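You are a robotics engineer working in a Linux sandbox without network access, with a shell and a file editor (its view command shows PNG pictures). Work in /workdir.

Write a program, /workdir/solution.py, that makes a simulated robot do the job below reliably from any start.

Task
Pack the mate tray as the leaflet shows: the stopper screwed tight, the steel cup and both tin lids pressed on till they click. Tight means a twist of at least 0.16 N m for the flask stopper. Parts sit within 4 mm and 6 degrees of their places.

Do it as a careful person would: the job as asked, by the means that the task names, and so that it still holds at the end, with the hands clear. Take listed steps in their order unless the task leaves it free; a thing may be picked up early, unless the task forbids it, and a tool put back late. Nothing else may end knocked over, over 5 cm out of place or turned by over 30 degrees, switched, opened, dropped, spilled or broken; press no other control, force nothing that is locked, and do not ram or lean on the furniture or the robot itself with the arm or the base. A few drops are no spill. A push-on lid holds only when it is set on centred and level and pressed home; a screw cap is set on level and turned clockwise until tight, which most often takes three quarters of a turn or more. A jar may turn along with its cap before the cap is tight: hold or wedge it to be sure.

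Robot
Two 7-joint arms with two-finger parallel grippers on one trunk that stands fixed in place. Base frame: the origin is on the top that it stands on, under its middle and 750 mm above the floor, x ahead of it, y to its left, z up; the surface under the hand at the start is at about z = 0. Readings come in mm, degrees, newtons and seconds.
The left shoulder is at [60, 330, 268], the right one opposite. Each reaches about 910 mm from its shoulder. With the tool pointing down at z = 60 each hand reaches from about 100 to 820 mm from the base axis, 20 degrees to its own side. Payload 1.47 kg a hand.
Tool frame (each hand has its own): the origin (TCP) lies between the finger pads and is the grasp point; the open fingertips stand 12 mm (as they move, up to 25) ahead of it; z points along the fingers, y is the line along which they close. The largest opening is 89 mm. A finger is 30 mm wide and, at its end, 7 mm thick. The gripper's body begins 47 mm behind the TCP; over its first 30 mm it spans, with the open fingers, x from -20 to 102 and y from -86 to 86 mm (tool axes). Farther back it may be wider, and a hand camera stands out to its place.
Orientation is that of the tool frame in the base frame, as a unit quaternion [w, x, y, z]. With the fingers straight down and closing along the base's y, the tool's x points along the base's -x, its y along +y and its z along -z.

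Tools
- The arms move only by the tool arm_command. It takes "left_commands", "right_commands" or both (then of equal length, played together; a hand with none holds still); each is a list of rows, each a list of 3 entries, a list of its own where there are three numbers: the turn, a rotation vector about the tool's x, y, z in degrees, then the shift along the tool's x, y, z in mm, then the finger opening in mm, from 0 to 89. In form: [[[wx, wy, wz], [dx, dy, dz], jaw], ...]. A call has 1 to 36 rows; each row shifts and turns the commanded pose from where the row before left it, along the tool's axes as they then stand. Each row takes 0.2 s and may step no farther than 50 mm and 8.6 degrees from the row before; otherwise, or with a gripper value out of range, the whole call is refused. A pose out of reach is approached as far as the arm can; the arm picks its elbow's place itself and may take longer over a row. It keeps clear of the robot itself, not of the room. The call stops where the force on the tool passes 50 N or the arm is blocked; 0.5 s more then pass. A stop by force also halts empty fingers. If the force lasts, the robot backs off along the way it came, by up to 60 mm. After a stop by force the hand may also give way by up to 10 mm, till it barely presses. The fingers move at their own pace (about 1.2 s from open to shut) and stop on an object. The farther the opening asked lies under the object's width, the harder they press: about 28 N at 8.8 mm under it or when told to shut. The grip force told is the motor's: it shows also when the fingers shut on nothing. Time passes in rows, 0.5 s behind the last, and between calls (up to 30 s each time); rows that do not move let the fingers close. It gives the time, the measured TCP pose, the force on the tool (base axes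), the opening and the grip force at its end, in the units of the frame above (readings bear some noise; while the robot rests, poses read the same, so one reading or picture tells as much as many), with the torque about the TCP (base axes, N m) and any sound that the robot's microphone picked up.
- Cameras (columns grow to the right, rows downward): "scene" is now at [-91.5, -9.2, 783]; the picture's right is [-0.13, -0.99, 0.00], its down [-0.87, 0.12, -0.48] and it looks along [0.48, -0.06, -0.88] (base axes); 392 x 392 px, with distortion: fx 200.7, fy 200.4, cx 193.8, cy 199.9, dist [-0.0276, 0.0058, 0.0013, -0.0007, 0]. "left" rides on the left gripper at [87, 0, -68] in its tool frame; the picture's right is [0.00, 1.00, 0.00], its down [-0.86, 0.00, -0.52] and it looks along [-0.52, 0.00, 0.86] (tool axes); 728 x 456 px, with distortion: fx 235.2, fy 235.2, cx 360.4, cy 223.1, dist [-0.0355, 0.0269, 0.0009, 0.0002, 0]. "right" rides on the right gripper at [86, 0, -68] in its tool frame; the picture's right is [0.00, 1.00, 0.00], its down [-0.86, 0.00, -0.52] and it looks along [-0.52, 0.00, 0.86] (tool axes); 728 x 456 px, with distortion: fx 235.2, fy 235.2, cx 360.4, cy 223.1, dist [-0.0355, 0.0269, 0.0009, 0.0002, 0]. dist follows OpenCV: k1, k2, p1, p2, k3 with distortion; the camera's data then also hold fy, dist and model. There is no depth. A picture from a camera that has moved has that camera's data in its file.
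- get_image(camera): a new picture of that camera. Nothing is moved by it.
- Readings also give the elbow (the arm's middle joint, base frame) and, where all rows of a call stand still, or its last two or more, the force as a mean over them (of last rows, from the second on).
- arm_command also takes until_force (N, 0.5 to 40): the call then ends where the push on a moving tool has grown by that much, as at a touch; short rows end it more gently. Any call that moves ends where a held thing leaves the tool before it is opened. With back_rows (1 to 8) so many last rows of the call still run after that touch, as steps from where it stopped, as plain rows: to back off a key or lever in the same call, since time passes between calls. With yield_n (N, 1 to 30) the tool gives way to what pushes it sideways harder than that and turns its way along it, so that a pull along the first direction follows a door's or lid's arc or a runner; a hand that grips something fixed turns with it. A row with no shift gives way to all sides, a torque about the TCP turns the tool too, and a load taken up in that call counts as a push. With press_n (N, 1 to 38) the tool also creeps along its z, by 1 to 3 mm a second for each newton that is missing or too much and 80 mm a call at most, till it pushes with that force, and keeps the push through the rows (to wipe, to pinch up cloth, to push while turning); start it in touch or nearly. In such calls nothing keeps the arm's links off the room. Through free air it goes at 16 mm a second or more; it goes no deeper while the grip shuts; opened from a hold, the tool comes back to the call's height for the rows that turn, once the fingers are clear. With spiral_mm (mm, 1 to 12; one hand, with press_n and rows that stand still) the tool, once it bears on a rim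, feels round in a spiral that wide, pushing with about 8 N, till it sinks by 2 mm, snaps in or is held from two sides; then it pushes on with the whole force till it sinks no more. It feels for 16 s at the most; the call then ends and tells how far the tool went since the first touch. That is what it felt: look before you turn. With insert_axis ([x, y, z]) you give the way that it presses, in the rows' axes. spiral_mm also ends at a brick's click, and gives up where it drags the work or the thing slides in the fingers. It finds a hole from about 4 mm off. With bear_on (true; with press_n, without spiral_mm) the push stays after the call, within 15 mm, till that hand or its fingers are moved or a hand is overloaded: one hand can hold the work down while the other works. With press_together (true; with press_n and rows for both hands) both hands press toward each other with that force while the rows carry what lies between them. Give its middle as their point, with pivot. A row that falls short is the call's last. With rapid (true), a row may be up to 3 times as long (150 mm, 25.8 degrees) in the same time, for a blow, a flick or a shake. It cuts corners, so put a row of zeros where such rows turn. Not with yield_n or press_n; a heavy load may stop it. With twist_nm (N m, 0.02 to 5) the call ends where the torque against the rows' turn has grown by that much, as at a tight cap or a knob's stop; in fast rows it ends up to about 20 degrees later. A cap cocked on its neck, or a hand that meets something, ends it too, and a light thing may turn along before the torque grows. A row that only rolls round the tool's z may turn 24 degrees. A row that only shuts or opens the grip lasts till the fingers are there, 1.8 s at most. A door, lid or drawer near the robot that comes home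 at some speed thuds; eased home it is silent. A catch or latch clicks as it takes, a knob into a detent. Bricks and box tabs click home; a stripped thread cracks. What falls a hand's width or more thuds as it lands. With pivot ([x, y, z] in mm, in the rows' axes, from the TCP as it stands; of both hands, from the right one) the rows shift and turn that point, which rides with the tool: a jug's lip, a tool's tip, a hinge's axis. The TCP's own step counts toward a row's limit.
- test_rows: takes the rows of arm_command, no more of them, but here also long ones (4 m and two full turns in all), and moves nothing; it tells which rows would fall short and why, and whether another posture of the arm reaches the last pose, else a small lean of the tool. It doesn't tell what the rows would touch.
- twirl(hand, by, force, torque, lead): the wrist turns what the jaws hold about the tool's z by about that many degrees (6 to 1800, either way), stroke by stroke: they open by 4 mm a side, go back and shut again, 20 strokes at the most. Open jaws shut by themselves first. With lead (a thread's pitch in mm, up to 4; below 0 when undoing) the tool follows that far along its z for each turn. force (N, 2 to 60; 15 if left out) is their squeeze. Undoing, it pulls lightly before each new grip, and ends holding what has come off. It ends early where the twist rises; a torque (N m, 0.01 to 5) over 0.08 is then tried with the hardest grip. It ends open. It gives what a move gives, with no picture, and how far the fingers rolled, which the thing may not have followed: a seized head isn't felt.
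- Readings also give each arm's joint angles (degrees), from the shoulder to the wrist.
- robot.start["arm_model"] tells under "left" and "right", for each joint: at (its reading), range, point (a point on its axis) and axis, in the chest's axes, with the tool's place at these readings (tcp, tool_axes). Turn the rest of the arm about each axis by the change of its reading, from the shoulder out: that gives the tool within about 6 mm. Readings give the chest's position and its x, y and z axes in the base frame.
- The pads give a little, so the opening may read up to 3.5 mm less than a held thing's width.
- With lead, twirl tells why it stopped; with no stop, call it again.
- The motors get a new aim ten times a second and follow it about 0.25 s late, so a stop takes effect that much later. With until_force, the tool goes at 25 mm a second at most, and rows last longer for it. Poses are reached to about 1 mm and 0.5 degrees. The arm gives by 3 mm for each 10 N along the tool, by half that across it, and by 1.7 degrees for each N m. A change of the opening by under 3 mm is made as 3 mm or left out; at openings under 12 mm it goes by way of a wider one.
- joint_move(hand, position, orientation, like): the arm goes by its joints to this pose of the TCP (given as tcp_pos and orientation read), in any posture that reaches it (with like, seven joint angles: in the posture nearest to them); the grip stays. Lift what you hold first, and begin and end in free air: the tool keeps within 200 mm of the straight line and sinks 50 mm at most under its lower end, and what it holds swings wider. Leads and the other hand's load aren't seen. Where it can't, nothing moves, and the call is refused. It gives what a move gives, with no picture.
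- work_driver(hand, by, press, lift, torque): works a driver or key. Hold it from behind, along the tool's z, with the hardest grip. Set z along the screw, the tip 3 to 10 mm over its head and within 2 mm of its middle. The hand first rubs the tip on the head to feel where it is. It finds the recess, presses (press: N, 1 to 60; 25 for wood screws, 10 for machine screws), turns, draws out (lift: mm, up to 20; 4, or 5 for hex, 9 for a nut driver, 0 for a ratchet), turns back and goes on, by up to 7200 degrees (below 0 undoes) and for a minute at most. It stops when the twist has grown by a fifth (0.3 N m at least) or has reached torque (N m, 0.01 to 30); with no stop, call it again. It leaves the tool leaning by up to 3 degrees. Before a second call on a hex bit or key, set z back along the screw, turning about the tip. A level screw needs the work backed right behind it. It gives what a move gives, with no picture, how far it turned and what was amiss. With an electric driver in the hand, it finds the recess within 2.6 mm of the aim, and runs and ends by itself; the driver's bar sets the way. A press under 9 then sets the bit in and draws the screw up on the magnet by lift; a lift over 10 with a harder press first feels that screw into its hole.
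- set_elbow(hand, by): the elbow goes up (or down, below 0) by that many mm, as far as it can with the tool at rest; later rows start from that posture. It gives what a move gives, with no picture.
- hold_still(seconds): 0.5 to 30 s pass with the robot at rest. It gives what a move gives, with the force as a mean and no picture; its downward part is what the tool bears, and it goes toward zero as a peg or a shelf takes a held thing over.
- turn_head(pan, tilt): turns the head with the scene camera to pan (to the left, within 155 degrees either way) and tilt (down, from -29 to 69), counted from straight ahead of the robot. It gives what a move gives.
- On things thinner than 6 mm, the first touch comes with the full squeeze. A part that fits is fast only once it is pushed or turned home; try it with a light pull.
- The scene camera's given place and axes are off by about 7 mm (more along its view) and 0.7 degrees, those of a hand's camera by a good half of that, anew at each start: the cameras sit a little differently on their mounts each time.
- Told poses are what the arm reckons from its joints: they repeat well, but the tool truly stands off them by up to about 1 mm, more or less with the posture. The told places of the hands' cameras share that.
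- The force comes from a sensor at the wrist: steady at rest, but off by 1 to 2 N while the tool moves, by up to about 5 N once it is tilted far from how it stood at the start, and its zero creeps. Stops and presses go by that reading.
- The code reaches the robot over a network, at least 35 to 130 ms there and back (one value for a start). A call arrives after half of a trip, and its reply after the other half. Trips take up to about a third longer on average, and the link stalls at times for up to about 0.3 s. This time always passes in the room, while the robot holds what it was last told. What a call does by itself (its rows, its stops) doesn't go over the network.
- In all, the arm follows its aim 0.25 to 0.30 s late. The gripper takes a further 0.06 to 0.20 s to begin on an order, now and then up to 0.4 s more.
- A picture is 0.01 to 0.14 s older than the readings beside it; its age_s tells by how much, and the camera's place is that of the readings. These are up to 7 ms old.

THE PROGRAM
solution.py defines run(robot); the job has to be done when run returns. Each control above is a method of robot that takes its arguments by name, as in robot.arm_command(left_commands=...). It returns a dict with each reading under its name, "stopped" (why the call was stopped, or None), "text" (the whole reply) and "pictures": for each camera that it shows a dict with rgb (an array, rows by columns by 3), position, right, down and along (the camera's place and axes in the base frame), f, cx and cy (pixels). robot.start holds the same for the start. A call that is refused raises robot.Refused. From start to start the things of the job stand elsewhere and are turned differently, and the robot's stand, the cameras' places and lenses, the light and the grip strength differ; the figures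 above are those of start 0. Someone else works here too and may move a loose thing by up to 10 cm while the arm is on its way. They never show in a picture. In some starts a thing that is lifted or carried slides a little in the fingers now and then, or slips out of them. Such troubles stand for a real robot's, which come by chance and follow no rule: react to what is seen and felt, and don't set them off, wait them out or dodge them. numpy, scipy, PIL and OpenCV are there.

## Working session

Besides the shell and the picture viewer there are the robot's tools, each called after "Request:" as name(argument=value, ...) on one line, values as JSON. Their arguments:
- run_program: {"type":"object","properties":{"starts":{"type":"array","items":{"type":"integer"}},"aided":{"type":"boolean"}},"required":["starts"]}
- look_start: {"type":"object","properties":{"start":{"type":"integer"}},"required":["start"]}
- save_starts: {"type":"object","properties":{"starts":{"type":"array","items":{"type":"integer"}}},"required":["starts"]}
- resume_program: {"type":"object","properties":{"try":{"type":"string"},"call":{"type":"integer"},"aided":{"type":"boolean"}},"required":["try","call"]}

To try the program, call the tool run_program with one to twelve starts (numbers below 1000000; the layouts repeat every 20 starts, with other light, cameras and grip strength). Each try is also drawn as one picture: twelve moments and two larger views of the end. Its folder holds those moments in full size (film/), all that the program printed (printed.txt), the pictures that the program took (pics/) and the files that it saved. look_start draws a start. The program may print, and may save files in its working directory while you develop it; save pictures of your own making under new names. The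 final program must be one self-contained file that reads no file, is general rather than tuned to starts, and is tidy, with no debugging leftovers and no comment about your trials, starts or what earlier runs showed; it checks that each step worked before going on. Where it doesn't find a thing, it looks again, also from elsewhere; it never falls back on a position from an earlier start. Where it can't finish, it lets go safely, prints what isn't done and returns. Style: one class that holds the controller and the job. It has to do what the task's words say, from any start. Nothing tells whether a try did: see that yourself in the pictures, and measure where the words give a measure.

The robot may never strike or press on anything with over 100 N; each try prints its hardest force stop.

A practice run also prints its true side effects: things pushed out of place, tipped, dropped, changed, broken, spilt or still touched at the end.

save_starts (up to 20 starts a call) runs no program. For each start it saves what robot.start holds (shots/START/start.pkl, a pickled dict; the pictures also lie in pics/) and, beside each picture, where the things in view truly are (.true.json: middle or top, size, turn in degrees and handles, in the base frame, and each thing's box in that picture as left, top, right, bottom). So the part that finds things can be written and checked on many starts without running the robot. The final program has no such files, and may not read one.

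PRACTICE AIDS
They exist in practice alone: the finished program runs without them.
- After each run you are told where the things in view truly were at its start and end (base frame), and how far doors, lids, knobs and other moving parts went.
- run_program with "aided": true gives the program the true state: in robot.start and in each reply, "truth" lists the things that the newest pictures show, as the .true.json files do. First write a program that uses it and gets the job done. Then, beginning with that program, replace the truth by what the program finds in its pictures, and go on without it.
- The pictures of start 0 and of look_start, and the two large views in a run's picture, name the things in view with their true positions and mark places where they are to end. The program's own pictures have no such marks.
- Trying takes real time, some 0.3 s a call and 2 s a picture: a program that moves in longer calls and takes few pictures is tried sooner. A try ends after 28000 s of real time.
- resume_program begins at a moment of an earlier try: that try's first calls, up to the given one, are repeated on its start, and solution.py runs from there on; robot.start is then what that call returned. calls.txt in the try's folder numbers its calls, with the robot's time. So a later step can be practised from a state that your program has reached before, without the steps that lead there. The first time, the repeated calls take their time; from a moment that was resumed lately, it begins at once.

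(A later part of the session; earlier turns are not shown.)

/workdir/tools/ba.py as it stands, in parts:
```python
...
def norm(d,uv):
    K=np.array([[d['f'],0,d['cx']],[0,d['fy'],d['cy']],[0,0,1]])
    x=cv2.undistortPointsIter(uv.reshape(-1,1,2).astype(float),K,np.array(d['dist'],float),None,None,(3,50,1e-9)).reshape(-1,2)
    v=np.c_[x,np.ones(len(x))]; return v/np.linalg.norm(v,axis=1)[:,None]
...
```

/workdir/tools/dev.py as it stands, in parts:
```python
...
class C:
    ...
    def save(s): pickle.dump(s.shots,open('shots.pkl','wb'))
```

```bash
cd /workdir && sed -n 350,440p src/6_robot.py; head -40 solution.py; grep -n -i "trial\|start [0-9]\|debug\|run 0\|TODO\|print(" solution.py
```

```text
            if not (self.calibrated and SHAPES[name].edges):
                yield Record(place=found, colours=colours, edges=1.0)
            elif colours > max(0.75 * scores.max(), 0.4):
                for turn, level in product(turns, {True, not fallen}):
                    place = levelled(name, found @ turn, heights) if fallen and level else found @ turn
                    places = {**scene, **self.with_contents(name, place)}
                    glossy = name == "straw" and lean_of(place) > 35  # its gleam would be taken for its edges
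                    edges = colours ** 2 if glossy else refine(views, name, places, level)
                    if fallen:
                        edges *= resting(name, places[name], supports) * (1 if level else 0.9)
                        edges *= 1 if lean_of(places[name]) < 35 else 0.9
                    yield Record(place=places[name], colours=colours, edges=edges)

    def likeliest(self, views, name, area, fallen):
        """The best sighting of a thing, or None."""
        if name in HOLDERS:
            host, seat, _ = HOLDERS[name]
            places = {**self.scene(), name: self.places[host] @ seat}
            edges = refine(views, name, places, True)
            found = [Record(place=places[name], colours=edges, edges=edges)]
        else:
            found = list(self.sightings(views, name, area, False))
        if fallen and not any(each.edges > 0.7 for each in found):
            found += [each for each in self.sightings(views, name, area, True)
                      if name in HOLDERS or lean_of(each.place) > 10 or each.place[2, 3] > 6]
        return max((each for each in found if each.colours > 0.43), key=lambda each: each.colours * each.edges,
                   default=None)

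    def find(self, views, name, area=WHOLE_TABLE, astray=False):
        """Searches the pictures for a thing; tells whether they show it.

        A thing that has gone astray may have fallen over, and gets a close look where it seems to be.
        """
        best = self.likeliest(views, name, area, astray and name in STEPS)
        if astray and best and (best.edges < 0.45 or lean_of(best.place) > 3):
            spot = best.place @ pose(*SHAPES[name].middle)
            views += self.views_of(self.held.hand if self.held else hand_near(spot), spot)
            best = self.likeliest(views, name, area_around(spot, 120), name in STEPS)
        if best is None or best.edges < 0.3:
            return False
        self.put(name, best.place)
        return True

    def seek(self, views, names, needed, astray=False):
        """Finds the things, looking from elsewhere while the pictures don't show all that are needed."""
        for outlook in (None, *OUTLOOKS[::-1]):
            if outlook:
                views += self.overview(*outlook)
            names = [name for name in names if not self.find(views, name, astray=astray) and name in needed]
            if not names:
                return
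        raise RuntimeError(f"the {names[0]} is nowhere to be seen")

    def calibrate(self, views):
        """Fits the cameras' seats on the hands and the things' places to each other."""
        loose = {name: (place, (3, 3, 0, 0, 0, 2 if SHAPES[name].repeat and name != "straw" else 0))
                 for name, place in self.places.items() if SHAPES[name].edges}
        self.calibrated = True
        return fit_edges(views, self.places, loose, (6, 5, 4, 3, 2, 1.5, 1.5), self.mounts)

    def survey(self):
        """Finds all things on the table, first by their colours, then by their edges."""
        for hand in OTHER:
            self.move(hand, at_height(self.tool(hand), 335))
        views = self.overview(*OUTLOOKS[0])
        self.seek(views, LOOSE, set(LOOSE) - {"carton"})
        for hand in reversed(self.arms):
            views += self.views_of(hand, self.places["tray"])
        self.calibrate(views)
        self.seek(views, [name for name in LOOSE if SHAPES[name].edges
                          and not self.find(views, name, area_around(self.places[name], 15))], LOOSE)
        return self.calibrate(views)

    def look_again(self, hand, name, spot):
        """Looks around the spot of a mishap, and searches for all that isn't where it was; tells what is missing."""
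        views, missing = self.views_of(hand, spot), []
        things = [*(each for each in LOOSE if SHAPES[each].edges), name]
        for thing in sorted(dict.fromkeys(things), key=lambda each: each in self.places):
            if thing in self.packed or thing == name and (self.held or name == "stopper" and self.is_in_place(name)):
                continue
            share = 0.0
            if thing in self.places:
                place, seen, share = self.measure(views, thing)
                if share > 0.4 and seen > 30:
                    self.put(thing, place)
                if (gap_between(self.places[thing], spot) > 200 or share > 0.4 and thing in self.seats
                        or thing != name and (share > 0.4 or seen < 60) or not views):
                    continue
            self.seats.pop(thing, None)
            if not self.find(views, thing, area_around(spot, 230), astray=True) and share <= 0.4:
                missing.append(thing)
"""Packs the mate tray as its leaflet shows.

The parts are found by their colours and measured by fitting their edges in the
hand cameras' pictures. Lengths are in mm and angles in degrees; a pose is a
4 x 4 matrix, and a part's origin lies in the middle of its foot.
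"""
from contextlib import suppress
from functools import lru_cache
from itertools import product
from types import SimpleNamespace as Record

import cv2
import numpy as np
from scipy.spatial.transform import Rotation


# ---------------------------------------------------------------- geometry

def pose(x=0.0, y=0.0, z=0.0, rx=0.0, ry=0.0, rz=0.0):
    """The pose with this shift and this rotation vector."""
    matrix = np.eye(4)
    matrix[:3, :3] = cv2.Rodrigues(np.radians([rx, ry, rz], dtype=float))[0]
    matrix[:3, 3] = x, y, z
    return matrix


def apply(matrix, points):
    return np.asarray(points, float) @ matrix[:3, :3].T + matrix[:3, 3]


def inverse(matrix):
    return np.linalg.inv(matrix)


def turn_of(matrix):
    return Rotation.from_matrix(matrix[:3, :3]).as_rotvec(degrees=True)


def yaw_of(matrix):
    return np.degrees(np.arctan2(matrix[1, 0], matrix[0, 0]))
1944:        print(f"Trouble: {trouble}.")
1970:        print(f"Not packed: {', '.join(left)}." if left else "The tray is packed.")
```

```bash
cd /workdir && rm -rf /tmp/src_050 && cp -r src /tmp/src_050 && cp solution.py /tmp/solution_050.py
```

```text
(no output)
```

Request:
run_program(starts=[136,137,138,139,140,141,142,143,144,145,146,147], aided=false)

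```text
start 136: the program ran to its end; ended at 956 s after 540 calls; force stops 0; side effects: none; picture: runs/050_start136/film.png
truly, at the start (base frame, mm): mate tray middle [297.0, 11.0, 22.0], turned 99.0 degrees; pale divider middle [174.0, 252.0, 29.0], turned -122.0 degrees; blue divider middle [208.0, 231.0, 29.0], turned -122.0 degrees; small gourd middle [94.0, 102.0, 38.0], turned -29.0 degrees; small yerba tin middle [148.0, -103.0, 44.0], turned 4.0 degrees; small sugar tin middle [226.0, -267.0, 44.0], turned 107.0 degrees; small flask middle [395.0, 282.0, 76.0], turned -127.0 degrees; steel straw middle [374.0, -244.0, 86.0], turned -53.0 degrees; straw brush middle [408.0, -287.0, 70.0], turned -53.0 degrees; yerba tin lid middle [512.0, -351.0, 14.0], turned 148.0 degrees; sugar tin lid middle [405.0, -154.0, 14.0], turned -132.0 degrees; flask stopper middle [433.0, 134.0, 14.0], turned -157.0 degrees; steel cup middle [281.0, 455.0, 18.0], turned 70.0 degrees; cracker box middle [605.0, 480.0, 53.0], turned -83.0 degrees; leaflet middle [592.0, -12.0, 133.0], turned -88.0 degrees; drilled block middle [391.0, -265.0, 20.0], turned -53.0 degrees
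truly, at the end (base frame, mm): mate tray middle [297.0, 11.0, 22.0], turned 99.0 degrees; pale divider middle [300.0, -5.0, 31.0], turned -81.0 degrees; blue divider middle [299.0, -5.0, 31.0], turned -171.0 degrees; small gourd middle [336.0, -32.0, 46.0], turned -35.0 degrees; small yerba tin middle [262.0, 22.0, 52.0], turned -81.0 degrees; small sugar tin middle [327.0, 32.0, 52.0], turned 101.0 degrees; small flask middle [273.0, -41.0, 84.0], turned -81.0 degrees; steel straw middle [318.0, 88.0, 88.0], turned 99.0 degrees; straw brush middle [255.0, 78.0, 72.0], turned 84.0 degrees; yerba tin lid middle [262.0, 22.0, 100.0], turned 173.0 degrees; sugar tin lid middle [327.0, 32.0, 100.0], turned -153.0 degrees; steel cup middle [273.0, -41.0, 163.0], turned 64.0 degrees
Trouble: the right hand fell short: None.
The tray is packed.

start 137: the program ran to its end; ended at 984 s after 540 calls; force stops 0; side effects: none; picture: runs/050_start137/film.png
truly, at the start (base frame, mm): mate tray middle [239.0, -189.0, 22.0], turned -25.0 degrees; pale divider middle [363.0, 107.0, 29.0], turned -86.0 degrees; blue divider middle [403.0, 110.0, 29.0], turned -86.0 degrees; small gourd middle [107.0, 121.0, 38.0], turned 60.0 degrees; small yerba tin middle [152.0, -430.0, 44.0], turned 120.0 degrees; small sugar tin middle [296.0, -547.0, 44.0], turned 130.0 degrees; small flask middle [112.0, -27.0, 76.0], turned 11.0 degrees; steel straw middle [391.0, -339.0, 86.0], turned -72.0 degrees; straw brush middle [409.0, -390.0, 70.0], turned -72.0 degrees; yerba tin lid middle [271.0, -384.0, 14.0], turned -51.0 degrees; sugar tin lid middle [556.0, -514.0, 14.0], turned -164.0 degrees; flask stopper middle [460.0, -112.0, 14.0], turned 104.0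 degrees; steel cup middle [532.0, 188.0, 18.0], turned 77.0 degrees; drilled block middle [400.0, -365.0, 20.0], turned -72.0 degrees; divider stand middle [383.0, 109.0, 9.0], turned -86.0 degrees; leaflet middle [632.0, -157.0, 133.0], turned -87.0 degrees
truly, at the end (base frame, mm): mate tray middle [239.0, -189.0, 22.0], turned -25.0 degrees; pale divider middle [225.0, -182.0, 31.0], turned 155.0 degrees; blue divider middle [225.0, -182.0, 31.0], turned -115.0 degrees; small gourd middle [182.0, -197.0, 46.0], turned 20.0 degrees; small yerba tin middle [269.0, -166.0, 52.0], turned 156.0 degrees; small sugar tin middle [241.0, -225.0, 52.0], turned 156.0 degrees; small flask middle [209.0, -140.0, 84.0], turned -24.0 degrees; steel straw middle [291.0, -250.0, 88.0], turned -26.0 degrees; straw brush middle [319.0, -191.0, 72.0], turned -40.0 degrees; yerba tin lid middle [269.0, -166.0, 100.0], turned 43.0 degrees; sugar tin lid middle [241.0, -225.0, 100.0], turned -85.0 degrees; steel cup middle [209.0, -140.0, 163.0], turned 22.0 degrees
The tray is packed.

start 138: the program ran to its end; ended at 965 s after 514 calls; force stops 0; side effects: none; picture: runs/050_start138/film.png
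truly, at the start (base frame, mm): mate tray middle [179.0, -59.0, 22.0], turned 85.0 degrees; pale divider middle [227.0, 150.0, 29.0], turned -96.0 degrees; blue divider middle [266.0, 146.0, 29.0], turned -96.0 degrees; small gourd middle [405.0, 279.0, 38.0], turned -155.0 degrees; small yerba tin middle [191.0, -370.0, 44.0], turned -174.0 degrees; small sugar tin middle [348.0, -293.0, 44.0], turned 121.0 degrees; small flask middle [591.0, 223.0, 76.0], turned -140.0 degrees; steel straw middle [434.0, -233.0, 86.0], turned -75.0 degrees; straw brush middle [448.0, -285.0, 70.0], turned -75.0 degrees; yerba tin lid middle [431.0, -463.0, 14.0], turned 75.0 degrees; sugar tin lid middle [199.0, -263.0, 14.0], turned 95.0 degrees; flask stopper middle [338.0, 17.0, 14.0], turned 44.0 degrees; steel cup middle [403.0, -98.0, 18.0], turned 75.0 degrees; drilled block middle [442.0, -259.0, 20.0], turned -75.0 degrees; leaflet middle [610.0, -74.0, 133.0], turned -93.0 degrees; divider stand middle [246.0, 148.0, 9.0], turned -96.0 degrees
truly, at the end (base frame, mm): mate tray middle [178.0, -59.0, 22.0], turned 85.0 degrees; pale divider middle [177.0, -75.0, 31.0], turned -95.0 degrees; blue divider middle [177.0, -75.0, 31.0], turned 175.0 degrees; small gourd middle [205.0, -110.0, 46.0], turned -160.0 degrees; small yerba tin middle [147.0, -40.0, 52.0], turned 87.0 degrees; small sugar tin middle [211.0, -46.0, 52.0], turned 85.0 degrees; small flask middle [141.0, -103.0, 84.0], turned -111.0 degrees; steel straw middle [217.0, 10.0, 88.0], turned 84.0 degrees; straw brush middle [153.0, 17.0, 72.0], turned 70.0 degrees; yerba tin lid middle [147.0, -40.0, 100.0], turned 100.0 degrees; sugar tin lid middle [211.0, -46.0, 100.0], turned 90.0 degrees; steel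 cup middle [141.0, -103.0, 163.0], turned 70.0 degrees
The tray is packed.

start 139: the program ran to its end; ended at 1007 s after 561 calls; force stops 0; side effects: none; picture: runs/050_start139/film.png
truly, at the start (base frame, mm): mate tray middle [349.0, -53.0, 22.0], turned 78.0 degrees; pale divider middle [242.0, 297.0, 29.0], turned -89.0 degrees; blue divider middle [282.0, 298.0, 29.0], turned -89.0 degrees; small gourd middle [541.0, 441.0, 38.0], turned 123.0 degrees; small yerba tin middle [177.0, 100.0, 44.0], turned -167.0 degrees; small sugar tin middle [295.0, -214.0, 44.0], turned -19.0 degrees; small flask middle [355.0, 248.0, 76.0], turned -39.0 degrees; steel straw middle [454.0, -229.0, 86.0], turned -88.0 degrees; straw brush middle [456.0, -283.0, 70.0], turned -88.0 degrees; yerba tin lid middle [90.0, -118.0, 14.0], turned 82.0 degrees; sugar tin lid middle [278.0, 105.0, 14.0], turned 144.0 degrees; flask stopper middle [476.0, 323.0, 14.0], turned -55.0 degrees; steel cup middle [81.0, 85.0, 18.0], turned 101.0 degrees; leaflet middle [598.0, 28.0, 133.0], turned -90.0 degrees; drilled block middle [455.0, -256.0, 20.0], turned -88.0 degrees; divider stand middle [262.0, 297.0, 9.0], turned -89.0 degrees
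truly, at the end (base frame, mm): mate tray middle [349.0, -52.0, 22.0], turned 78.0 degrees; pale divider middle [345.0, -67.0, 31.0], turned 78.0 degrees; blue divider middle [345.0, -67.0, 31.0], turned -12.0 degrees; small gourd middle [371.0, -106.0, 46.0], turned 128.0 degrees; small yerba tin middle [320.0, -29.0, 52.0], turned -103.0 degrees; small flask middle [307.0, -91.0, 84.0], turned -16.0 degrees; steel straw middle [395.0, 13.0, 88.0], turned 79.0 degrees; straw brush middle [333.0, 27.0, 72.0], turned 63.0 degrees; yerba tin lid middle [320.0, -29.0, 100.0], turned 85.0 degrees; sugar tin lid middle [383.0, -42.0, 100.0], turned 177.0 degrees; steel cup middle [307.0, -91.0, 163.0], turned 44.0 degrees
Trouble: the gourd isn't where it was expected.
The tray is packed.

start 140: the program ran to its end; ended at 927 s after 516 calls; force stops 0; side effects: none; picture: runs/050_start140/film.png
truly, at the start (base frame, mm): mate tray middle [220.0, -62.0, 22.0], turned -94.0 degrees; pale divider middle [168.0, 141.0, 29.0], turned -84.0 degrees; blue divider middle [207.0, 145.0, 29.0], turned -84.0 degrees; small gourd middle [236.0, 299.0, 38.0], turned 117.0 degrees; small yerba tin middle [472.0, -152.0, 44.0], turned 26.0 degrees; small sugar tin middle [408.0, -495.0, 44.0], turned -64.0 degrees; small flask middle [417.0, 255.0, 76.0], turned 68.0 degrees; steel straw middle [360.0, -200.0, 86.0], turned -95.0 degrees; straw brush middle [356.0, -253.0, 70.0], turned -95.0 degrees; yerba tin lid middle [467.0, -324.0, 14.0], turned -89.0 degrees; sugar tin lid middle [247.0, -249.0, 14.0], turned -30.0 degrees; flask stopper middle [388.0, 130.0, 14.0], turned 39.0 degrees; steel cup middle [443.0, 5.0, 18.0], turned -22.0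 degrees; drilled block middle [358.0, -227.0, 20.0], turned -95.0 degrees; leaflet middle [639.0, -50.0, 133.0], turned -90.0 degrees; divider stand middle [188.0, 143.0, 9.0], turned -84.0 degrees
truly, at the end (base frame, mm): mate tray middle [220.0, -62.0, 22.0], turned -94.0 degrees; pale divider middle [221.0, -46.0, 31.0], turned -94.0 degrees; blue divider middle [221.0, -46.0, 31.0], turned -4.0 degrees; small gourd middle [191.0, -13.0, 46.0], turned -67.0 degrees; small yerba tin middle [250.0, -81.0, 52.0], turned 86.0 degrees; small sugar tin middle [186.0, -76.0, 52.0], turned 83.0 degrees; small flask middle [256.0, -15.0, 84.0], turned 97.0 degrees; steel straw middle [182.0, -132.0, 88.0], turned -94.0 degrees; straw brush middle [247.0, -137.0, 72.0], turned -92.0 degrees; yerba tin lid middle [250.0, -81.0, 100.0], turned -92.0 degrees; sugar tin lid middle [186.0, -76.0, 100.0], turned -6.0 degrees; steel cup middle [256.0, -15.0, 163.0], turned -26.0 degrees
The tray is packed.

start 141: the program ran to its end; ended at 1164 s after 605 calls; force stops 0; side effects: none; picture: runs/050_start141/film.png
truly, at the start (base frame, mm): mate tray middle [292.0, -85.0, 22.0], turned 175.0 degrees; pale divider middle [281.0, 93.0, 29.0], turned -64.0 degrees; blue divider middle [317.0, 111.0, 29.0], turned -64.0 degrees; small gourd middle [533.0, 199.0, 38.0], turned 34.0 degrees; small yerba tin middle [352.0, -502.0, 44.0], turned 80.0 degrees; small sugar tin middle [620.0, -347.0, 44.0], turned 45.0 degrees; small flask middle [317.0, 217.0, 76.0], turned -2.0 degrees; steel straw middle [357.0, -329.0, 86.0], turned -87.0 degrees; straw brush middle [361.0, -383.0, 70.0], turned -87.0 degrees; yerba tin lid middle [252.0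, -312.0, 14.0], turned 174.0 degrees; sugar tin lid middle [159.0, -245.0, 14.0], turned 122.0 degrees; flask stopper middle [486.0, -162.0, 14.0], turned -158.0 degrees; steel cup middle [328.0, 341.0, 18.0], turned 136.0 degrees; cracker box middle [655.0, 380.0, 53.0], turned -83.0 degrees; divider stand middle [299.0, 102.0, 9.0], turned -64.0 degrees; leaflet middle [640.0, -68.0, 133.0], turned -91.0 degrees
truly, at the end (base frame, mm): mate tray middle [292.0, -84.0, 22.0], turned 175.0 degrees; pale divider middle [308.0, -85.0, 31.0], turned -5.0 degrees; blue divider middle [308.0, -85.0, 31.0], turned -95.0 degrees; small gourd middle [342.0, -56.0, 46.0], turned 29.0 degrees; small yerba tin middle [273.0, -115.0, 52.0], turned -6.0 degrees; small sugar tin middle [279.0, -50.0, 52.0], turned -11.0 degrees; small flask middle [336.0, -121.0, 84.0], turned 32.0 degrees; steel straw middle [223.0, -45.0, 88.0], turned 169.0 degrees; straw brush middle [216.0, -109.0, 72.0], turned 99.0 degrees; yerba tin lid middle [273.0, -115.0, 100.0], turned 153.0 degrees; sugar tin lid middle [279.0, -50.0, 100.0], turned 132.0 degrees; steel cup middle [336.0, -121.0, 163.0], turned 159.0 degrees
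Trouble: the left hand fell short: stopped in row 5 (left hand): the held thing left the tool; the commanded pose is now the measured one.
Trouble: the left hand fell short: stopped in row 5 (left hand): the held thing left the tool; the commanded pose is now the measured one.
Trouble: the right arm was stopped: stopped (right hand): the held thing left the tool; the commanded pose is now the measured one.
The tray is packed.

start 142: the program ran to its end; ended at 1187 s after 689 calls; force stops 0; side effects: none; picture: runs/050_start142/film.png
truly, at the start (base frame, mm): mate tray middle [348.0, -82.0, 22.0], turned -91.0 degrees; pale divider middle [343.0, 210.0, 29.0], turned -97.0 degrees; blue divider middle [383.0, 205.0, 29.0], turned -97.0 degrees; small gourd middle [486.0, 78.0, 38.0], turned -116.0 degrees; small yerba tin middle [465.0, -233.0, 44.0], turned 1.0 degrees; small sugar tin middle [184.0, -148.0, 44.0], turned -102.0 degrees; small flask middle [383.0, 81.0, 76.0], turned -75.0 degrees; steel straw middle [354.0, -282.0, 86.0], turned -73.0 degrees; straw brush middle [371.0, -333.0, 70.0], turned -73.0 degrees; yerba tin lid middle [223.0, -289.0, 14.0], turned 174.0 degrees; sugar tin lid middle [483.0, -468.0, 14.0], turned 80.0 degrees; flask stopper middle [202.0, -7.0, 14.0], turned -60.0 degrees; steel cup middle [337.0, 334.0, 18.0], turned -112.0 degrees; leaflet middle [638.0, -86.0, 133.0], turned -90.0 degrees; drilled block middle [363.0, -307.0, 20.0], turned -73.0 degrees; divider stand middle [363.0, 207.0, 9.0], turned -97.0 degrees
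truly, at the end (base frame, mm): mate tray middle [347.0, -80.0, 22.0], turned -91.0 degrees; pale divider middle [347.0, -64.0, 31.0], turned -91.0 degrees; blue divider middle [347.0, -64.0, 31.0], turned -1.0 degrees; small gourd middle [315.0, -32.0, 46.0], turned -120.0 degrees; small yerba tin middle [377.0, -97.0, 52.0], turned 88.0 degrees; small sugar tin middle [314.0, -96.0, 52.0], turned -90.0 degrees; small flask middle [378.0, -34.0, 84.0], turned -9.0 degrees; steel straw middle [312.0, -152.0, 88.0], turned -91.0 degrees; straw brush middle [377.0, -154.0, 72.0], turned -91.0 degrees; yerba tin lid middle [377.0, -97.0, 100.0], turned 167.0 degrees; sugar tin lid middle [314.0, -96.0, 100.0], turned 138.0 degrees; steel cup middle [378.0, -34.0, 163.0], turned -126.0 degrees
Trouble: the blue divider doesn't go into the tray.
Trouble: the gourd isn't where it was expected.
The tray is packed.

start 143: the program ran to its end; ended at 916 s after 510 calls; force stops 0; side effects: none; picture: runs/050_start143/film.png
truly, at the start (base frame, mm): mate tray middle [274.0, -239.0, 22.0], turned 168.0 degrees; pale divider middle [238.0, 29.0, 29.0], turned -67.0 degrees; blue divider middle [275.0, 45.0, 29.0], turned -67.0 degrees; small gourd middle [139.0, 60.0, 38.0], turned 138.0 degrees; small yerba tin middle [470.0, -163.0, 44.0], turned 28.0 degrees; small sugar tin middle [165.0, -412.0, 44.0], turned 13.0 degrees; small flask middle [391.0, 152.0, 76.0], turned -127.0 degrees; steel straw middle [418.0, -446.0, 86.0], turned -77.0 degrees; straw brush middle [431.0, -499.0, 70.0], turned -77.0 degrees; yerba tin lid middle [353.0, -86.0, 14.0], turned 96.0 degrees; sugar tin lid middle [466.0, -267.0, 14.0], turned -117.0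 degrees; flask stopper middle [443.0, -51.0, 14.0], turned 0.0 degrees; steel cup middle [309.0, 254.0, 18.0], turned 153.0 degrees; leaflet middle [639.0, -150.0, 133.0], turned -90.0 degrees; divider stand middle [257.0, 37.0, 9.0], turned -67.0 degrees; cracker box middle [655.0, 330.0, 53.0], turned -83.0 degrees
truly, at the end (base frame, mm): mate tray middle [274.0, -239.0, 22.0], turned 168.0 degrees; pale divider middle [290.0, -243.0, 31.0], turned 169.0 degrees; blue divider middle [290.0, -243.0, 31.0], turned -102.0 degrees; small gourd middle [328.0, -218.0, 46.0], turned 142.0 degrees; small yerba tin middle [252.0, -268.0, 52.0], turned -10.0 degrees; small sugar tin middle [264.0, -204.0, 52.0], turned 167.0 degrees; small flask middle [314.0, -281.0, 84.0], turned -88.0 degrees; steel straw middle [210.0, -192.0, 88.0], turned 168.0 degrees; straw brush middle [197.0, -255.0, 72.0], turned 153.0 degrees; yerba tin lid middle [252.0, -268.0, 100.0], turned 69.0 degrees; sugar tin lid middle [264.0, -204.0, 100.0], turned -113.0 degrees; flask stopper middle [314.0, -281.0, 161.0], turned -142.0 degrees; steel cup middle [314.0, -281.0, 163.0], turned 111.0 degrees
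The tray is packed.

start 144: the program ran to its end; ended at 897 s after 519 calls; force stops 0; side effects: none; picture: runs/050_start144/film.png
truly, at the start (base frame, mm): mate tray middle [331.0, 52.0, 22.0], turned -94.0 degrees; pale divider middle [359.0, 298.0, 29.0], turned -65.0 degrees; blue divider middle [395.0, 314.0, 29.0], turned -65.0 degrees; small gourd middle [483.0, 207.0, 38.0], turned 12.0 degrees; small yerba tin middle [247.0, -124.0, 44.0], turned -77.0 degrees; small sugar tin middle [488.0, 51.0, 44.0], turned -58.0 degrees; small flask middle [176.0, 274.0, 76.0], turned -79.0 degrees; steel straw middle [418.0, -97.0, 86.0], turned -53.0 degrees; straw brush middle [451.0, -139.0, 70.0], turned -53.0 degrees; yerba tin lid middle [149.0, -23.0, 14.0], turned 104.0 degrees; sugar tin lid middle [162.0, -139.0, 14.0], turned -100.0 degrees; flask stopper middle [258.0, 287.0, 14.0], turned -170.0 degrees; steel cup middle [180.0, 144.0, 18.0], turned 52.0 degrees; drilled block middle [435.0, -118.0, 20.0], turned -53.0 degrees; leaflet middle [639.0, 50.0, 133.0], turned -90.0 degrees; divider stand middle [377.0, 306.0, 9.0], turned -65.0 degrees
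truly, at the end (base frame, mm): mate tray middle [331.0, 53.0, 22.0], turned -94.0 degrees; pale divider middle [332.0, 69.0, 31.0], turned -94.0 degrees; blue divider middle [332.0, 68.0, 31.0], turned -4.0 degrees; small gourd middle [302.0, 104.0, 46.0], turned 8.0 degrees; small yerba tin middle [361.0, 34.0, 52.0], turned -95.0 degrees; small sugar tin middle [298.0, 39.0, 52.0], turned -94.0 degrees; small flask middle [365.0, 97.0, 84.0], turned -32.0 degrees; steel straw middle [293.0, -18.0, 88.0], turned -95.0 degrees; straw brush middle [358.0, -22.0, 72.0], turned -94.0 degrees; yerba tin lid middle [361.0, 34.0, 100.0], turned 102.0 degrees; sugar tin lid middle [298.0, 39.0, 100.0], turned -104.0 degrees; steel cup middle [365.0, 97.0, 163.0], turned 65.0 degrees
The tray is packed.

start 145: the program ran to its end; ended at 1068 s after 585 calls; force stops 0; side effects: none; picture: runs/050_start145/film.png
truly, at the start (base frame, mm): mate tray middle [286.0, -5.0, 22.0], turned -83.0 degrees; pale divider middle [120.0, 212.0, 29.0], turned -105.0 degrees; blue divider middle [159.0, 202.0, 29.0], turned -105.0 degrees; small gourd middle [304.0, 353.0, 38.0], turned 44.0 degrees; small yerba tin middle [437.0, 12.0, 44.0], turned -117.0 degrees; small sugar tin middle [279.0, -379.0, 44.0], turned -166.0 degrees; small flask middle [318.0, 214.0, 76.0], turned -76.0 degrees; steel straw middle [420.0, -184.0, 86.0], turned -113.0 degrees; straw brush middle [400.0, -234.0, 70.0], turned -113.0 degrees; yerba tin lid middle [146.0, -214.0, 14.0], turned -141.0 degrees; sugar tin lid middle [259.0, -201.0, 14.0], turned 108.0 degrees; flask stopper middle [410.0, 285.0, 14.0], turned 103.0 degrees; steel cup middle [418.0, 187.0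, 18.0], turned 40.0 degrees; leaflet middle [589.0, 0.0, 133.0], turned -90.0 degrees; cracker box middle [605.0, 480.0, 53.0], turned -83.0 degrees; drilled block middle [410.0, -209.0, 20.0], turned -113.0 degrees
truly, at the end (base frame, mm): mate tray middle [287.0, -5.0, 22.0], turned -83.0 degrees; pale divider middle [285.0, 11.0, 31.0], turned 97.0 degrees; blue divider middle [285.0, 11.0, 31.0], turned -173.0 degrees; small gourd middle [250.0, 40.0, 46.0], turned 127.0 degrees; small yerba tin middle [321.0, -17.0, 52.0], turned -84.0 degrees; small sugar tin middle [257.0, -24.0, 52.0], turned 101.0 degrees; small flask middle [312.0, 47.0, 84.0], turned -33.0 degrees; steel straw middle [263.0, -81.0, 88.0], turned -83.0 degrees; straw brush middle [327.0, -74.0, 72.0], turned -98.0 degrees; yerba tin lid middle [321.0, -17.0, 100.0], turned 156.0 degrees; sugar tin lid middle [257.0, -24.0, 100.0], turned 114.0 degrees; steel cup middle [312.0, 47.0, 163.0], turned 10.0 degrees
Trouble: the right hand fell short: stopped in row 5 (right hand): the held thing left the tool; the commanded pose is now the measured one.
Trouble: the sugar tin isn't where it was expected.
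The tray is packed.

start 146: the program ran to its end; ended at 948 s after 546 calls; force stops 0; side effects: none; picture: runs/050_start146/film.png
truly, at the start (base frame, mm): mate tray middle [317.0, -234.0, 22.0], turned -96.0 degrees; pale divider middle [88.0, 35.0, 29.0], turned -103.0 degrees; blue divider middle [128.0, 26.0, 29.0], turned -103.0 degrees; small gourd middle [388.0, 159.0, 38.0], turned 50.0 degrees; small yerba tin middle [461.0, -503.0, 44.0], turned -93.0 degrees; small sugar tin middle [261.0, -388.0, 44.0], turned 90.0 degrees; small flask middle [260.0, -83.0, 76.0], turned -150.0 degrees; steel straw middle [405.0, -376.0, 86.0], turned -72.0 degrees; straw brush middle [423.0, -428.0, 70.0], turned -72.0 degrees; yerba tin lid middle [323.0, -556.0, 14.0], turned 146.0 degrees; flask stopper middle [162.0, -182.0, 14.0], turned -128.0 degrees; steel cup middle [350.0, 33.0, 18.0], turned 58.0 degrees; leaflet middle [583.0, -137.0, 133.0], turned -91.0 degrees; drilled block middle [414.0, -402.0, 20.0], turned -72.0 degrees; divider stand middle [108.0, 31.0, 9.0], turned -103.0 degrees
truly, at the end (base frame, mm): mate tray middle [316.0, -235.0, 22.0], turned -96.0 degrees; pale divider middle [317.0, -219.0, 31.0], turned -96.0 degrees; blue divider middle [318.0, -219.0, 31.0], turned 174.0 degrees; small gourd middle [289.0, -184.0, 46.0], turned 43.0 degrees; small yerba tin middle [346.0, -255.0, 52.0], turned -97.0 degrees; small sugar tin middle [282.0, -248.0, 52.0], turned 84.0 degrees; small flask middle [353.0, -190.0, 84.0], turned -47.0 degrees; steel straw middle [275.0, -305.0, 88.0], turned -96.0 degrees; straw brush middle [340.0, -311.0, 72.0], turned -96.0 degrees; yerba tin lid middle [346.0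, -255.0, 100.0], turned 141.0 degrees; sugar tin lid middle [282.0, -248.0, 100.0], turned -88.0 degrees; flask stopper middle [353.0, -190.0, 161.0], turned 35.0 degrees; steel cup middle [353.0, -190.0, 163.0], turned 52.0 degrees
The tray is packed.

start 147: the program ran to its end; ended at 1120 s after 589 calls; force stops 0; side effects: none; picture: runs/050_start147/film.png
truly, at the start (base frame, mm): mate tray middle [246.0, -171.0, 22.0], turned 29.0 degrees; pale divider middle [290.0, 51.0, 29.0], turned -83.0 degrees; blue divider middle [330.0, 56.0, 29.0], turned -83.0 degrees; small gourd middle [310.0, 210.0, 38.0], turned -136.0 degrees; small yerba tin middle [373.0, -550.0, 44.0], turned -89.0 degrees; small sugar tin middle [359.0, -464.0, 44.0], turned 151.0 degrees; small flask middle [534.0, 158.0, 76.0], turned -94.0 degrees; steel straw middle [497.0, -385.0, 86.0], turned -93.0 degrees; straw brush middle [495.0, -439.0, 70.0], turned -93.0 degrees; yerba tin lid middle [211.0, -356.0, 14.0], turned 119.0 degrees; sugar tin lid middle [118.0, -465.0, 14.0], turned -145.0 degrees; flask stopper middle [459.0, -104.0, 14.0], turned 124.0 degrees; steel cup middle [422.0, -306.0, 18.0], turned -174.0 degrees; divider stand middle [310.0, 54.0, 9.0], turned -83.0 degrees; leaflet middle [643.0, -153.0, 133.0], turned -92.0 degrees; drilled block middle [497.0, -412.0, 20.0], turned -93.0 degrees
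truly, at the end (base frame, mm): mate tray middle [246.0, -172.0, 22.0], turned 29.0 degrees; pale divider middle [233.0, -180.0, 31.0], turned -151.0 degrees; blue divider middle [233.0, -179.0, 31.0], turned -61.0 degrees; small gourd middle [220.0, -223.0, 46.0], turned -137.0 degrees; small yerba tin middle [245.0, -136.0, 52.0], turned 28.0 degrees; small flask middle [190.0, -166.0, 84.0], turned -117.0 degrees; steel straw middle [326.0, -166.0, 88.0], turned 29.0 degrees; straw brush middle [294.0, -109.0, 72.0], turned 14.0 degrees; yerba tin lid middle [245.0, -136.0, 100.0], turned -137.0 degrees; sugar tin lid middle [277.0, -193.0, 100.0], turned -26.0 degrees; steel cup middle [190.0, -166.0, 163.0], turned -148.0 degrees
The tray is packed.
```

```bash
cd /workdir && cmp solution.py /tmp/solution_050.py && echo same && ls runs | tail -14 && ls runs/050_start141 runs/050_start141/film && grep -n "STEPS = " -A 18 solution.py && head -c 1500 runs/050_start141/calls.txt
```

```text
same
050_start139
050_start140
050_start141
050_start142
050_start143
050_start144
050_start145
050_start146
050_start147
col.pkl
fall.pkl
held.pkl
mount0.pkl
set.pkl
runs/050_start141:
calls.txt
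film
film.png
pics
printed.txt
solution.py

runs/050_start141/film:
00_0s.png
01_34s.png
02_77s.png
03_150s.png
04_217s.png
05_273s.png
06_381s.png
07_482s.png
08_671s.png
09_924s.png
10_1036s.png
11_1164s.png
346:STEPS = {
347-    "pale divider": ("tray", pose(-16, 0, 8), 36),
348-    "blue divider": ("tray", pose(-16, 0, 8, rz=90), 46),
349-    "gourd": ("tray", pose(-48, -32, 8), 46),
350-    "sugar tin": ("tray", pose(16, -32, 8), 46),
351-    "yerba tin": ("tray", pose(16, 32, 8), 46),
352-    "sugar lid": ("sugar tin", pose(z=78), 10),
353-    "yerba lid": ("yerba tin", pose(z=78), 10),
354-    "flask": ("tray", pose(-48, 32, 8), 46),
355-    "stopper": ("flask", pose(z=140), 12),
356-    "cup": ("flask", pose(z=137), 32),
357-    "brush": ("tray", pose(73, 32, 8), 36),
358-    "straw": ("tray", pose(73, -32, 8), 36),
359-}
360-
361-# The parts that can't stand alone, and their places in their holders.
362-HOLDERS = {
363-    "pale divider": ("stand", pose(0, -20, 6), 11),
364-    "blue divider": ("stand", pose(0, 20, 6), 11),
1 1.1 s arm_command
2 1.9 s arm_command
3 2.8 s arm_command
4 5.5 s joint_move
5 8.1 s joint_move
6 12.3 s joint_move
7 13.4 s hold_still
8 13.5 s get_image
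9 16.0 s joint_move
10 17.1 s hold_still
11 17.3 s get_image
12 19.8 s joint_move
13 20.9 s hold_still
14 21.0 s get_image
15 22.8 s joint_move
16 23.9 s hold_still
17 24.0 s get_image
18 25.0 s arm_command
19 27.9 s joint_move
20 30.6 s joint_move
21 33.6 s joint_move
22 34.8 s hold_still
23 34.9 s get_image
24 36.7 s joint_move
25 37.9 s hold_still
26 38.0 s get_image
27 39.8 s joint_move
28 41.0 s hold_still
29 41.1 s get_image
30 43.5 s joint_move
31 44.6 s hold_still
32 44.8 s get_image
33 65.1 s joint_move
34 66.3 s hold_still
35 66.4 s get_image
36 69.7 s joint_move
37 70.8 s hold_still
38 71.0 s get_image
39 76.6 s joint_move
40 77.7 s hold_still
41 77.8 s get_image
42 80.9 s joint_move
43 84.2 s joint_move
44 88.0 s joint_move
45 91.5 s joint_move
46 92.7 s hold_still
47 92.8 s get_image
48 97.0 s joint_move
49 98.1 s hold_still
50 98.2 s get_image
51 103.8 s joint_move
52 105.0 s hold_still
53 105.1 s get_image
54 138.3 s joint_move
55 139.5 s hold_still
56 139.6 s get_image
57 142.9 s joint_move
58 144.0 s hold_still
59 144.2 s get_image
60 149.8 s joint_move
61 150.9 s hold_still
62 151.0 s get_image
63 154.8 s joint_move
64 155.9 s hold_still
65 156.0 s get_image
66 161.2 s arm_command
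67 162.3 s hold_still
68 162.4 s get_image
69 163.4 s joint_move
70 166.7 s arm_command
71 167.8 s hold_still
72 167.9 s get_
```

View /workdir/runs/050_start141/film.png

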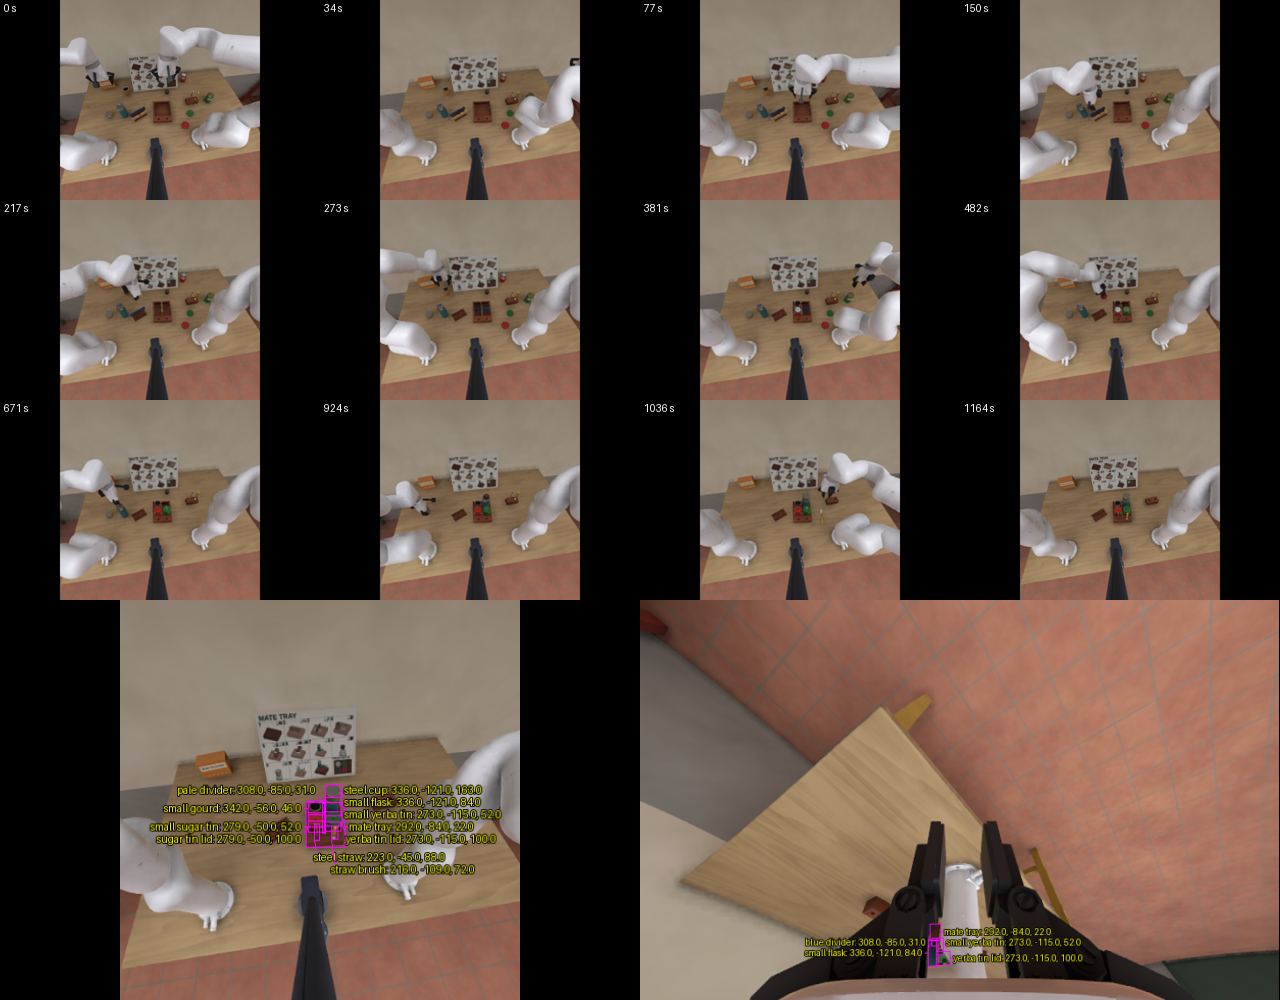

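```bash
cd /workdir && cat > /tmp/chk.py <<'E'
import numpy as np
D={
136:dict(tray=(297,11,22,99),pale=(300,-5,31,-81),blue=(299,-5,31,-171),gourd=(336,-32,46),yerba=(262,22,52),sugar=(327,32,52),flask=(273,-41,84),straw=(318,88,88,99),brush=(255,78,72),ylid=(262,22,100),slid=(327,32,100),cup=(273,-41,163)),
137:dict(tray=(239,-189,22,-25),pale=(225,-182,31,155),blue=(225,-182,31,-115),gourd=(182,-197,46),yerba=(269,-166,52),sugar=(241,-225,52),flask=(209,-140,84),straw=(291,-250,88,-26),brush=(319,-191,72),ylid=(269,-166,100),slid=(241,-225,100),cup=(209,-140,163)),
138:dict(tray=(178,-59,22,85),pale=(177,-75,31,-95),blue=(177,-75,31,175),gourd=(205,-110,46),yerba=(147,-40,52),sugar=(211,-46,52),flask=(141,-103,84),straw=(217,10,88,84),brush=(153,17,72),ylid=(147,-40,100),slid=(211,-46,100),cup=(141,-103,163)),
139:dict(tray=(349,-52,22,78),pale=(345,-67,31,78),blue=(345,-67,31,-12),gourd=(371,-106,46),yerba=(320,-29,52),flask=(307,-91,84),straw=(395,13,88,79),brush=(333,27,72),ylid=(320,-29,100),slid=(383,-42,100),cup=(307,-91,163)),
140:dict(tray=(220,-62,22,-94),pale=(221,-46,31,-94),blue=(221,-46,31,-4),gourd=(191,-13,46),yerba=(250,-81,52),sugar=(186,-76,52),flask=(256,-15,84),straw=(182,-132,88,-94),brush=(247,-137,72),ylid=(250,-81,100),slid=(186,-76,100),cup=(256,-15,163)),
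141:dict(tray=(292,-84,22,175),pale=(308,-85,31,-5),blue=(308,-85,31,-95),gourd=(342,-56,46),yerba=(273,-115,52),sugar=(279,-50,52),flask=(336,-121,84),straw=(223,-45,88,169),brush=(216,-109,72),ylid=(273,-115,100),slid=(279,-50,100),cup=(336,-121,163)),
142:dict(tray=(347,-80,22,-91),pale=(347,-64,31,-91),blue=(347,-64,31,-1),gourd=(315,-32,46),yerba=(377,-97,52),sugar=(314,-96,52),flask=(378,-34,84),straw=(312,-152,88,-91),brush=(377,-154,72),ylid=(377,-97,100),slid=(314,-96,100),cup=(378,-34,163)),
143:dict(tray=(274,-239,22,168),pale=(290,-243,31,169),blue=(290,-243,31,-102),gourd=(328,-218,46),yerba=(252,-268,52),sugar=(264,-204,52),flask=(314,-281,84),straw=(210,-192,88,168),brush=(197,-255,72),ylid=(252,-268,100),slid=(264,-204,100),cup=(314,-281,163)),
144:dict(tray=(331,53,22,-94),pale=(332,69,31,-94),blue=(332,68,31,-4),gourd=(302,104,46),yerba=(361,34,52),sugar=(298,39,52),flask=(365,97,84),straw=(293,-18,88,-95),brush=(358,-22,72),ylid=(361,34,100),slid=(298,39,100),cup=(365,97,163)),
145:dict(tray=(287,-5,22,-83),pale=(285,11,31,97),blue=(285,11,31,-173),gourd=(250,40,46),yerba=(321,-17,52),sugar=(257,-24,52),flask=(312,47,84),straw=(263,-81,88,-83),brush=(327,-74,72),ylid=(321,-17,100),slid=(257,-24,100),cup=(312,47,163)),
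146:dict(tray=(316,-235,22,-96),pale=(317,-219,31,-96),blue=(318,-219,31,174),gourd=(289,-184,46),yerba=(346,-255,52),sugar=(282,-248,52),flask=(353,-190,84),straw=(275,-305,88,-96),brush=(340,-311,72),ylid=(346,-255,100),slid=(282,-248,100),cup=(353,-190,163)),
147:dict(tray=(246,-172,22,29),pale=(233,-180,31,-151),blue=(233,-179,31,-61),gourd=(220,-223,46),yerba=(245,-136,52),flask=(190,-166,84),straw=(326,-166,88,29),brush=(294,-109,72),ylid=(245,-136,100),slid=(277,-193,100),cup=(190,-166,163)),
}
H=dict(pale=(-16,0,31),blue=(-16,0,31),gourd=(-48,-32,46),sugar=(16,-32,52),yerba=(16,32,52),slid=(16,-32,100),ylid=(16,32,100),flask=(-48,32,84),cup=(-48,32,163),brush=(73,32,72),straw=(73,-32,88))
w=lambda a,p:(a+p/2)%p-p/2
for s,d in D.items():
    t=d['tray']; a=np.radians(t[3]); R=np.array([[np.cos(a),np.sin(a)],[-np.sin(a),np.cos(a)]])
    e={k:np.linalg.norm([*(R@(np.array(v[:2])-t[:2])-H[k][:2]),v[2]-H[k][2]]) for k,v in d.items() if k!='tray'}
    k=max(e,key=e.get)
    print(s,'worst',k,round(e[k],1),'mm; yaw pale',w(d['pale'][3]-t[3],180),'blue',w(d['blue'][3]-t[3]-90,180),'straw',w(d['straw'][3]-t[3],360))
E
python /tmp/chk.py
python - <<'E'
import glob
from PIL import Image, ImageDraw
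W=Image.new('RGB',(4*400,3*400))
for i,s in enumerate(range(136,148)):
    f=sorted(glob.glob(f'/workdir/runs/050_start{s}/film/*.png'))[-1]
    im=Image.open(f).convert('RGB'); w,h=im.size
    c=im.crop((int(w*.28),int(h*.30),int(w*.76),int(h*.78))).resize((400,400),Image.LANCZOS)
    ImageDraw.Draw(c).text((4,4),str(s),fill=(255,255,0)); W.paste(c,(i%4*400,i//4*400))
W.save('/workdir/v/end050.png'); print(im.size)
E
grep -n "straw\"" src/2_things.py | head; grep -n "brush" src/2_things.py | head
```

```text
136 worst brush 1.0 mm; yaw pale 0.0 blue 0.0 straw 0.0
137 worst yerba 2.1 mm; yaw pale 0.0 blue 0.0 straw -1.0
138 worst flask 1.4 mm; yaw pale 0.0 blue 0.0 straw -1.0
139 worst flask 1.5 mm; yaw pale 0.0 blue 0.0 straw 1.0
140 worst flask 1.5 mm; yaw pale 0.0 blue 0.0 straw 0.0
141 worst flask 1.4 mm; yaw pale 0.0 blue 0.0 straw -6.0
142 worst flask 2.3 mm; yaw pale 0.0 blue 0.0 straw 0.0
143 worst yerba 1.1 mm; yaw pale 1.0 blue 0.0 straw 0.0
144 worst flask 2.1 mm; yaw pale 0.0 blue 0.0 straw -1.0
145 worst gourd 1.4 mm; yaw pale 0.0 blue 0.0 straw 0.0
146 worst straw 1.7 mm; yaw pale 0.0 blue 0.0 straw 0.0
147 worst flask 2.0 mm; yaw pale 0.0 blue 0.0 straw 0.0
(640, 400)
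136:    "straw": shape([drum(5.8, 0, 41), drum(3.5, 41, 140), drum(6, 102, 120), box(-4, 4, -8, 3, 140, 159)],
178:    "straw": ("tray", pose(73, -32, 8), 36),
186:    "straw": ("block", pose(-27, 0, 6), 34),
131:    "brush": shape([drum(6, 0, 41), drum(1.5, 41, 72), drum(6.2, 72, 128)],
177:    "brush": ("tray", pose(73, 32, 8), 36),
185:    "brush": ("block", pose(27, 0, 6), 34),
```

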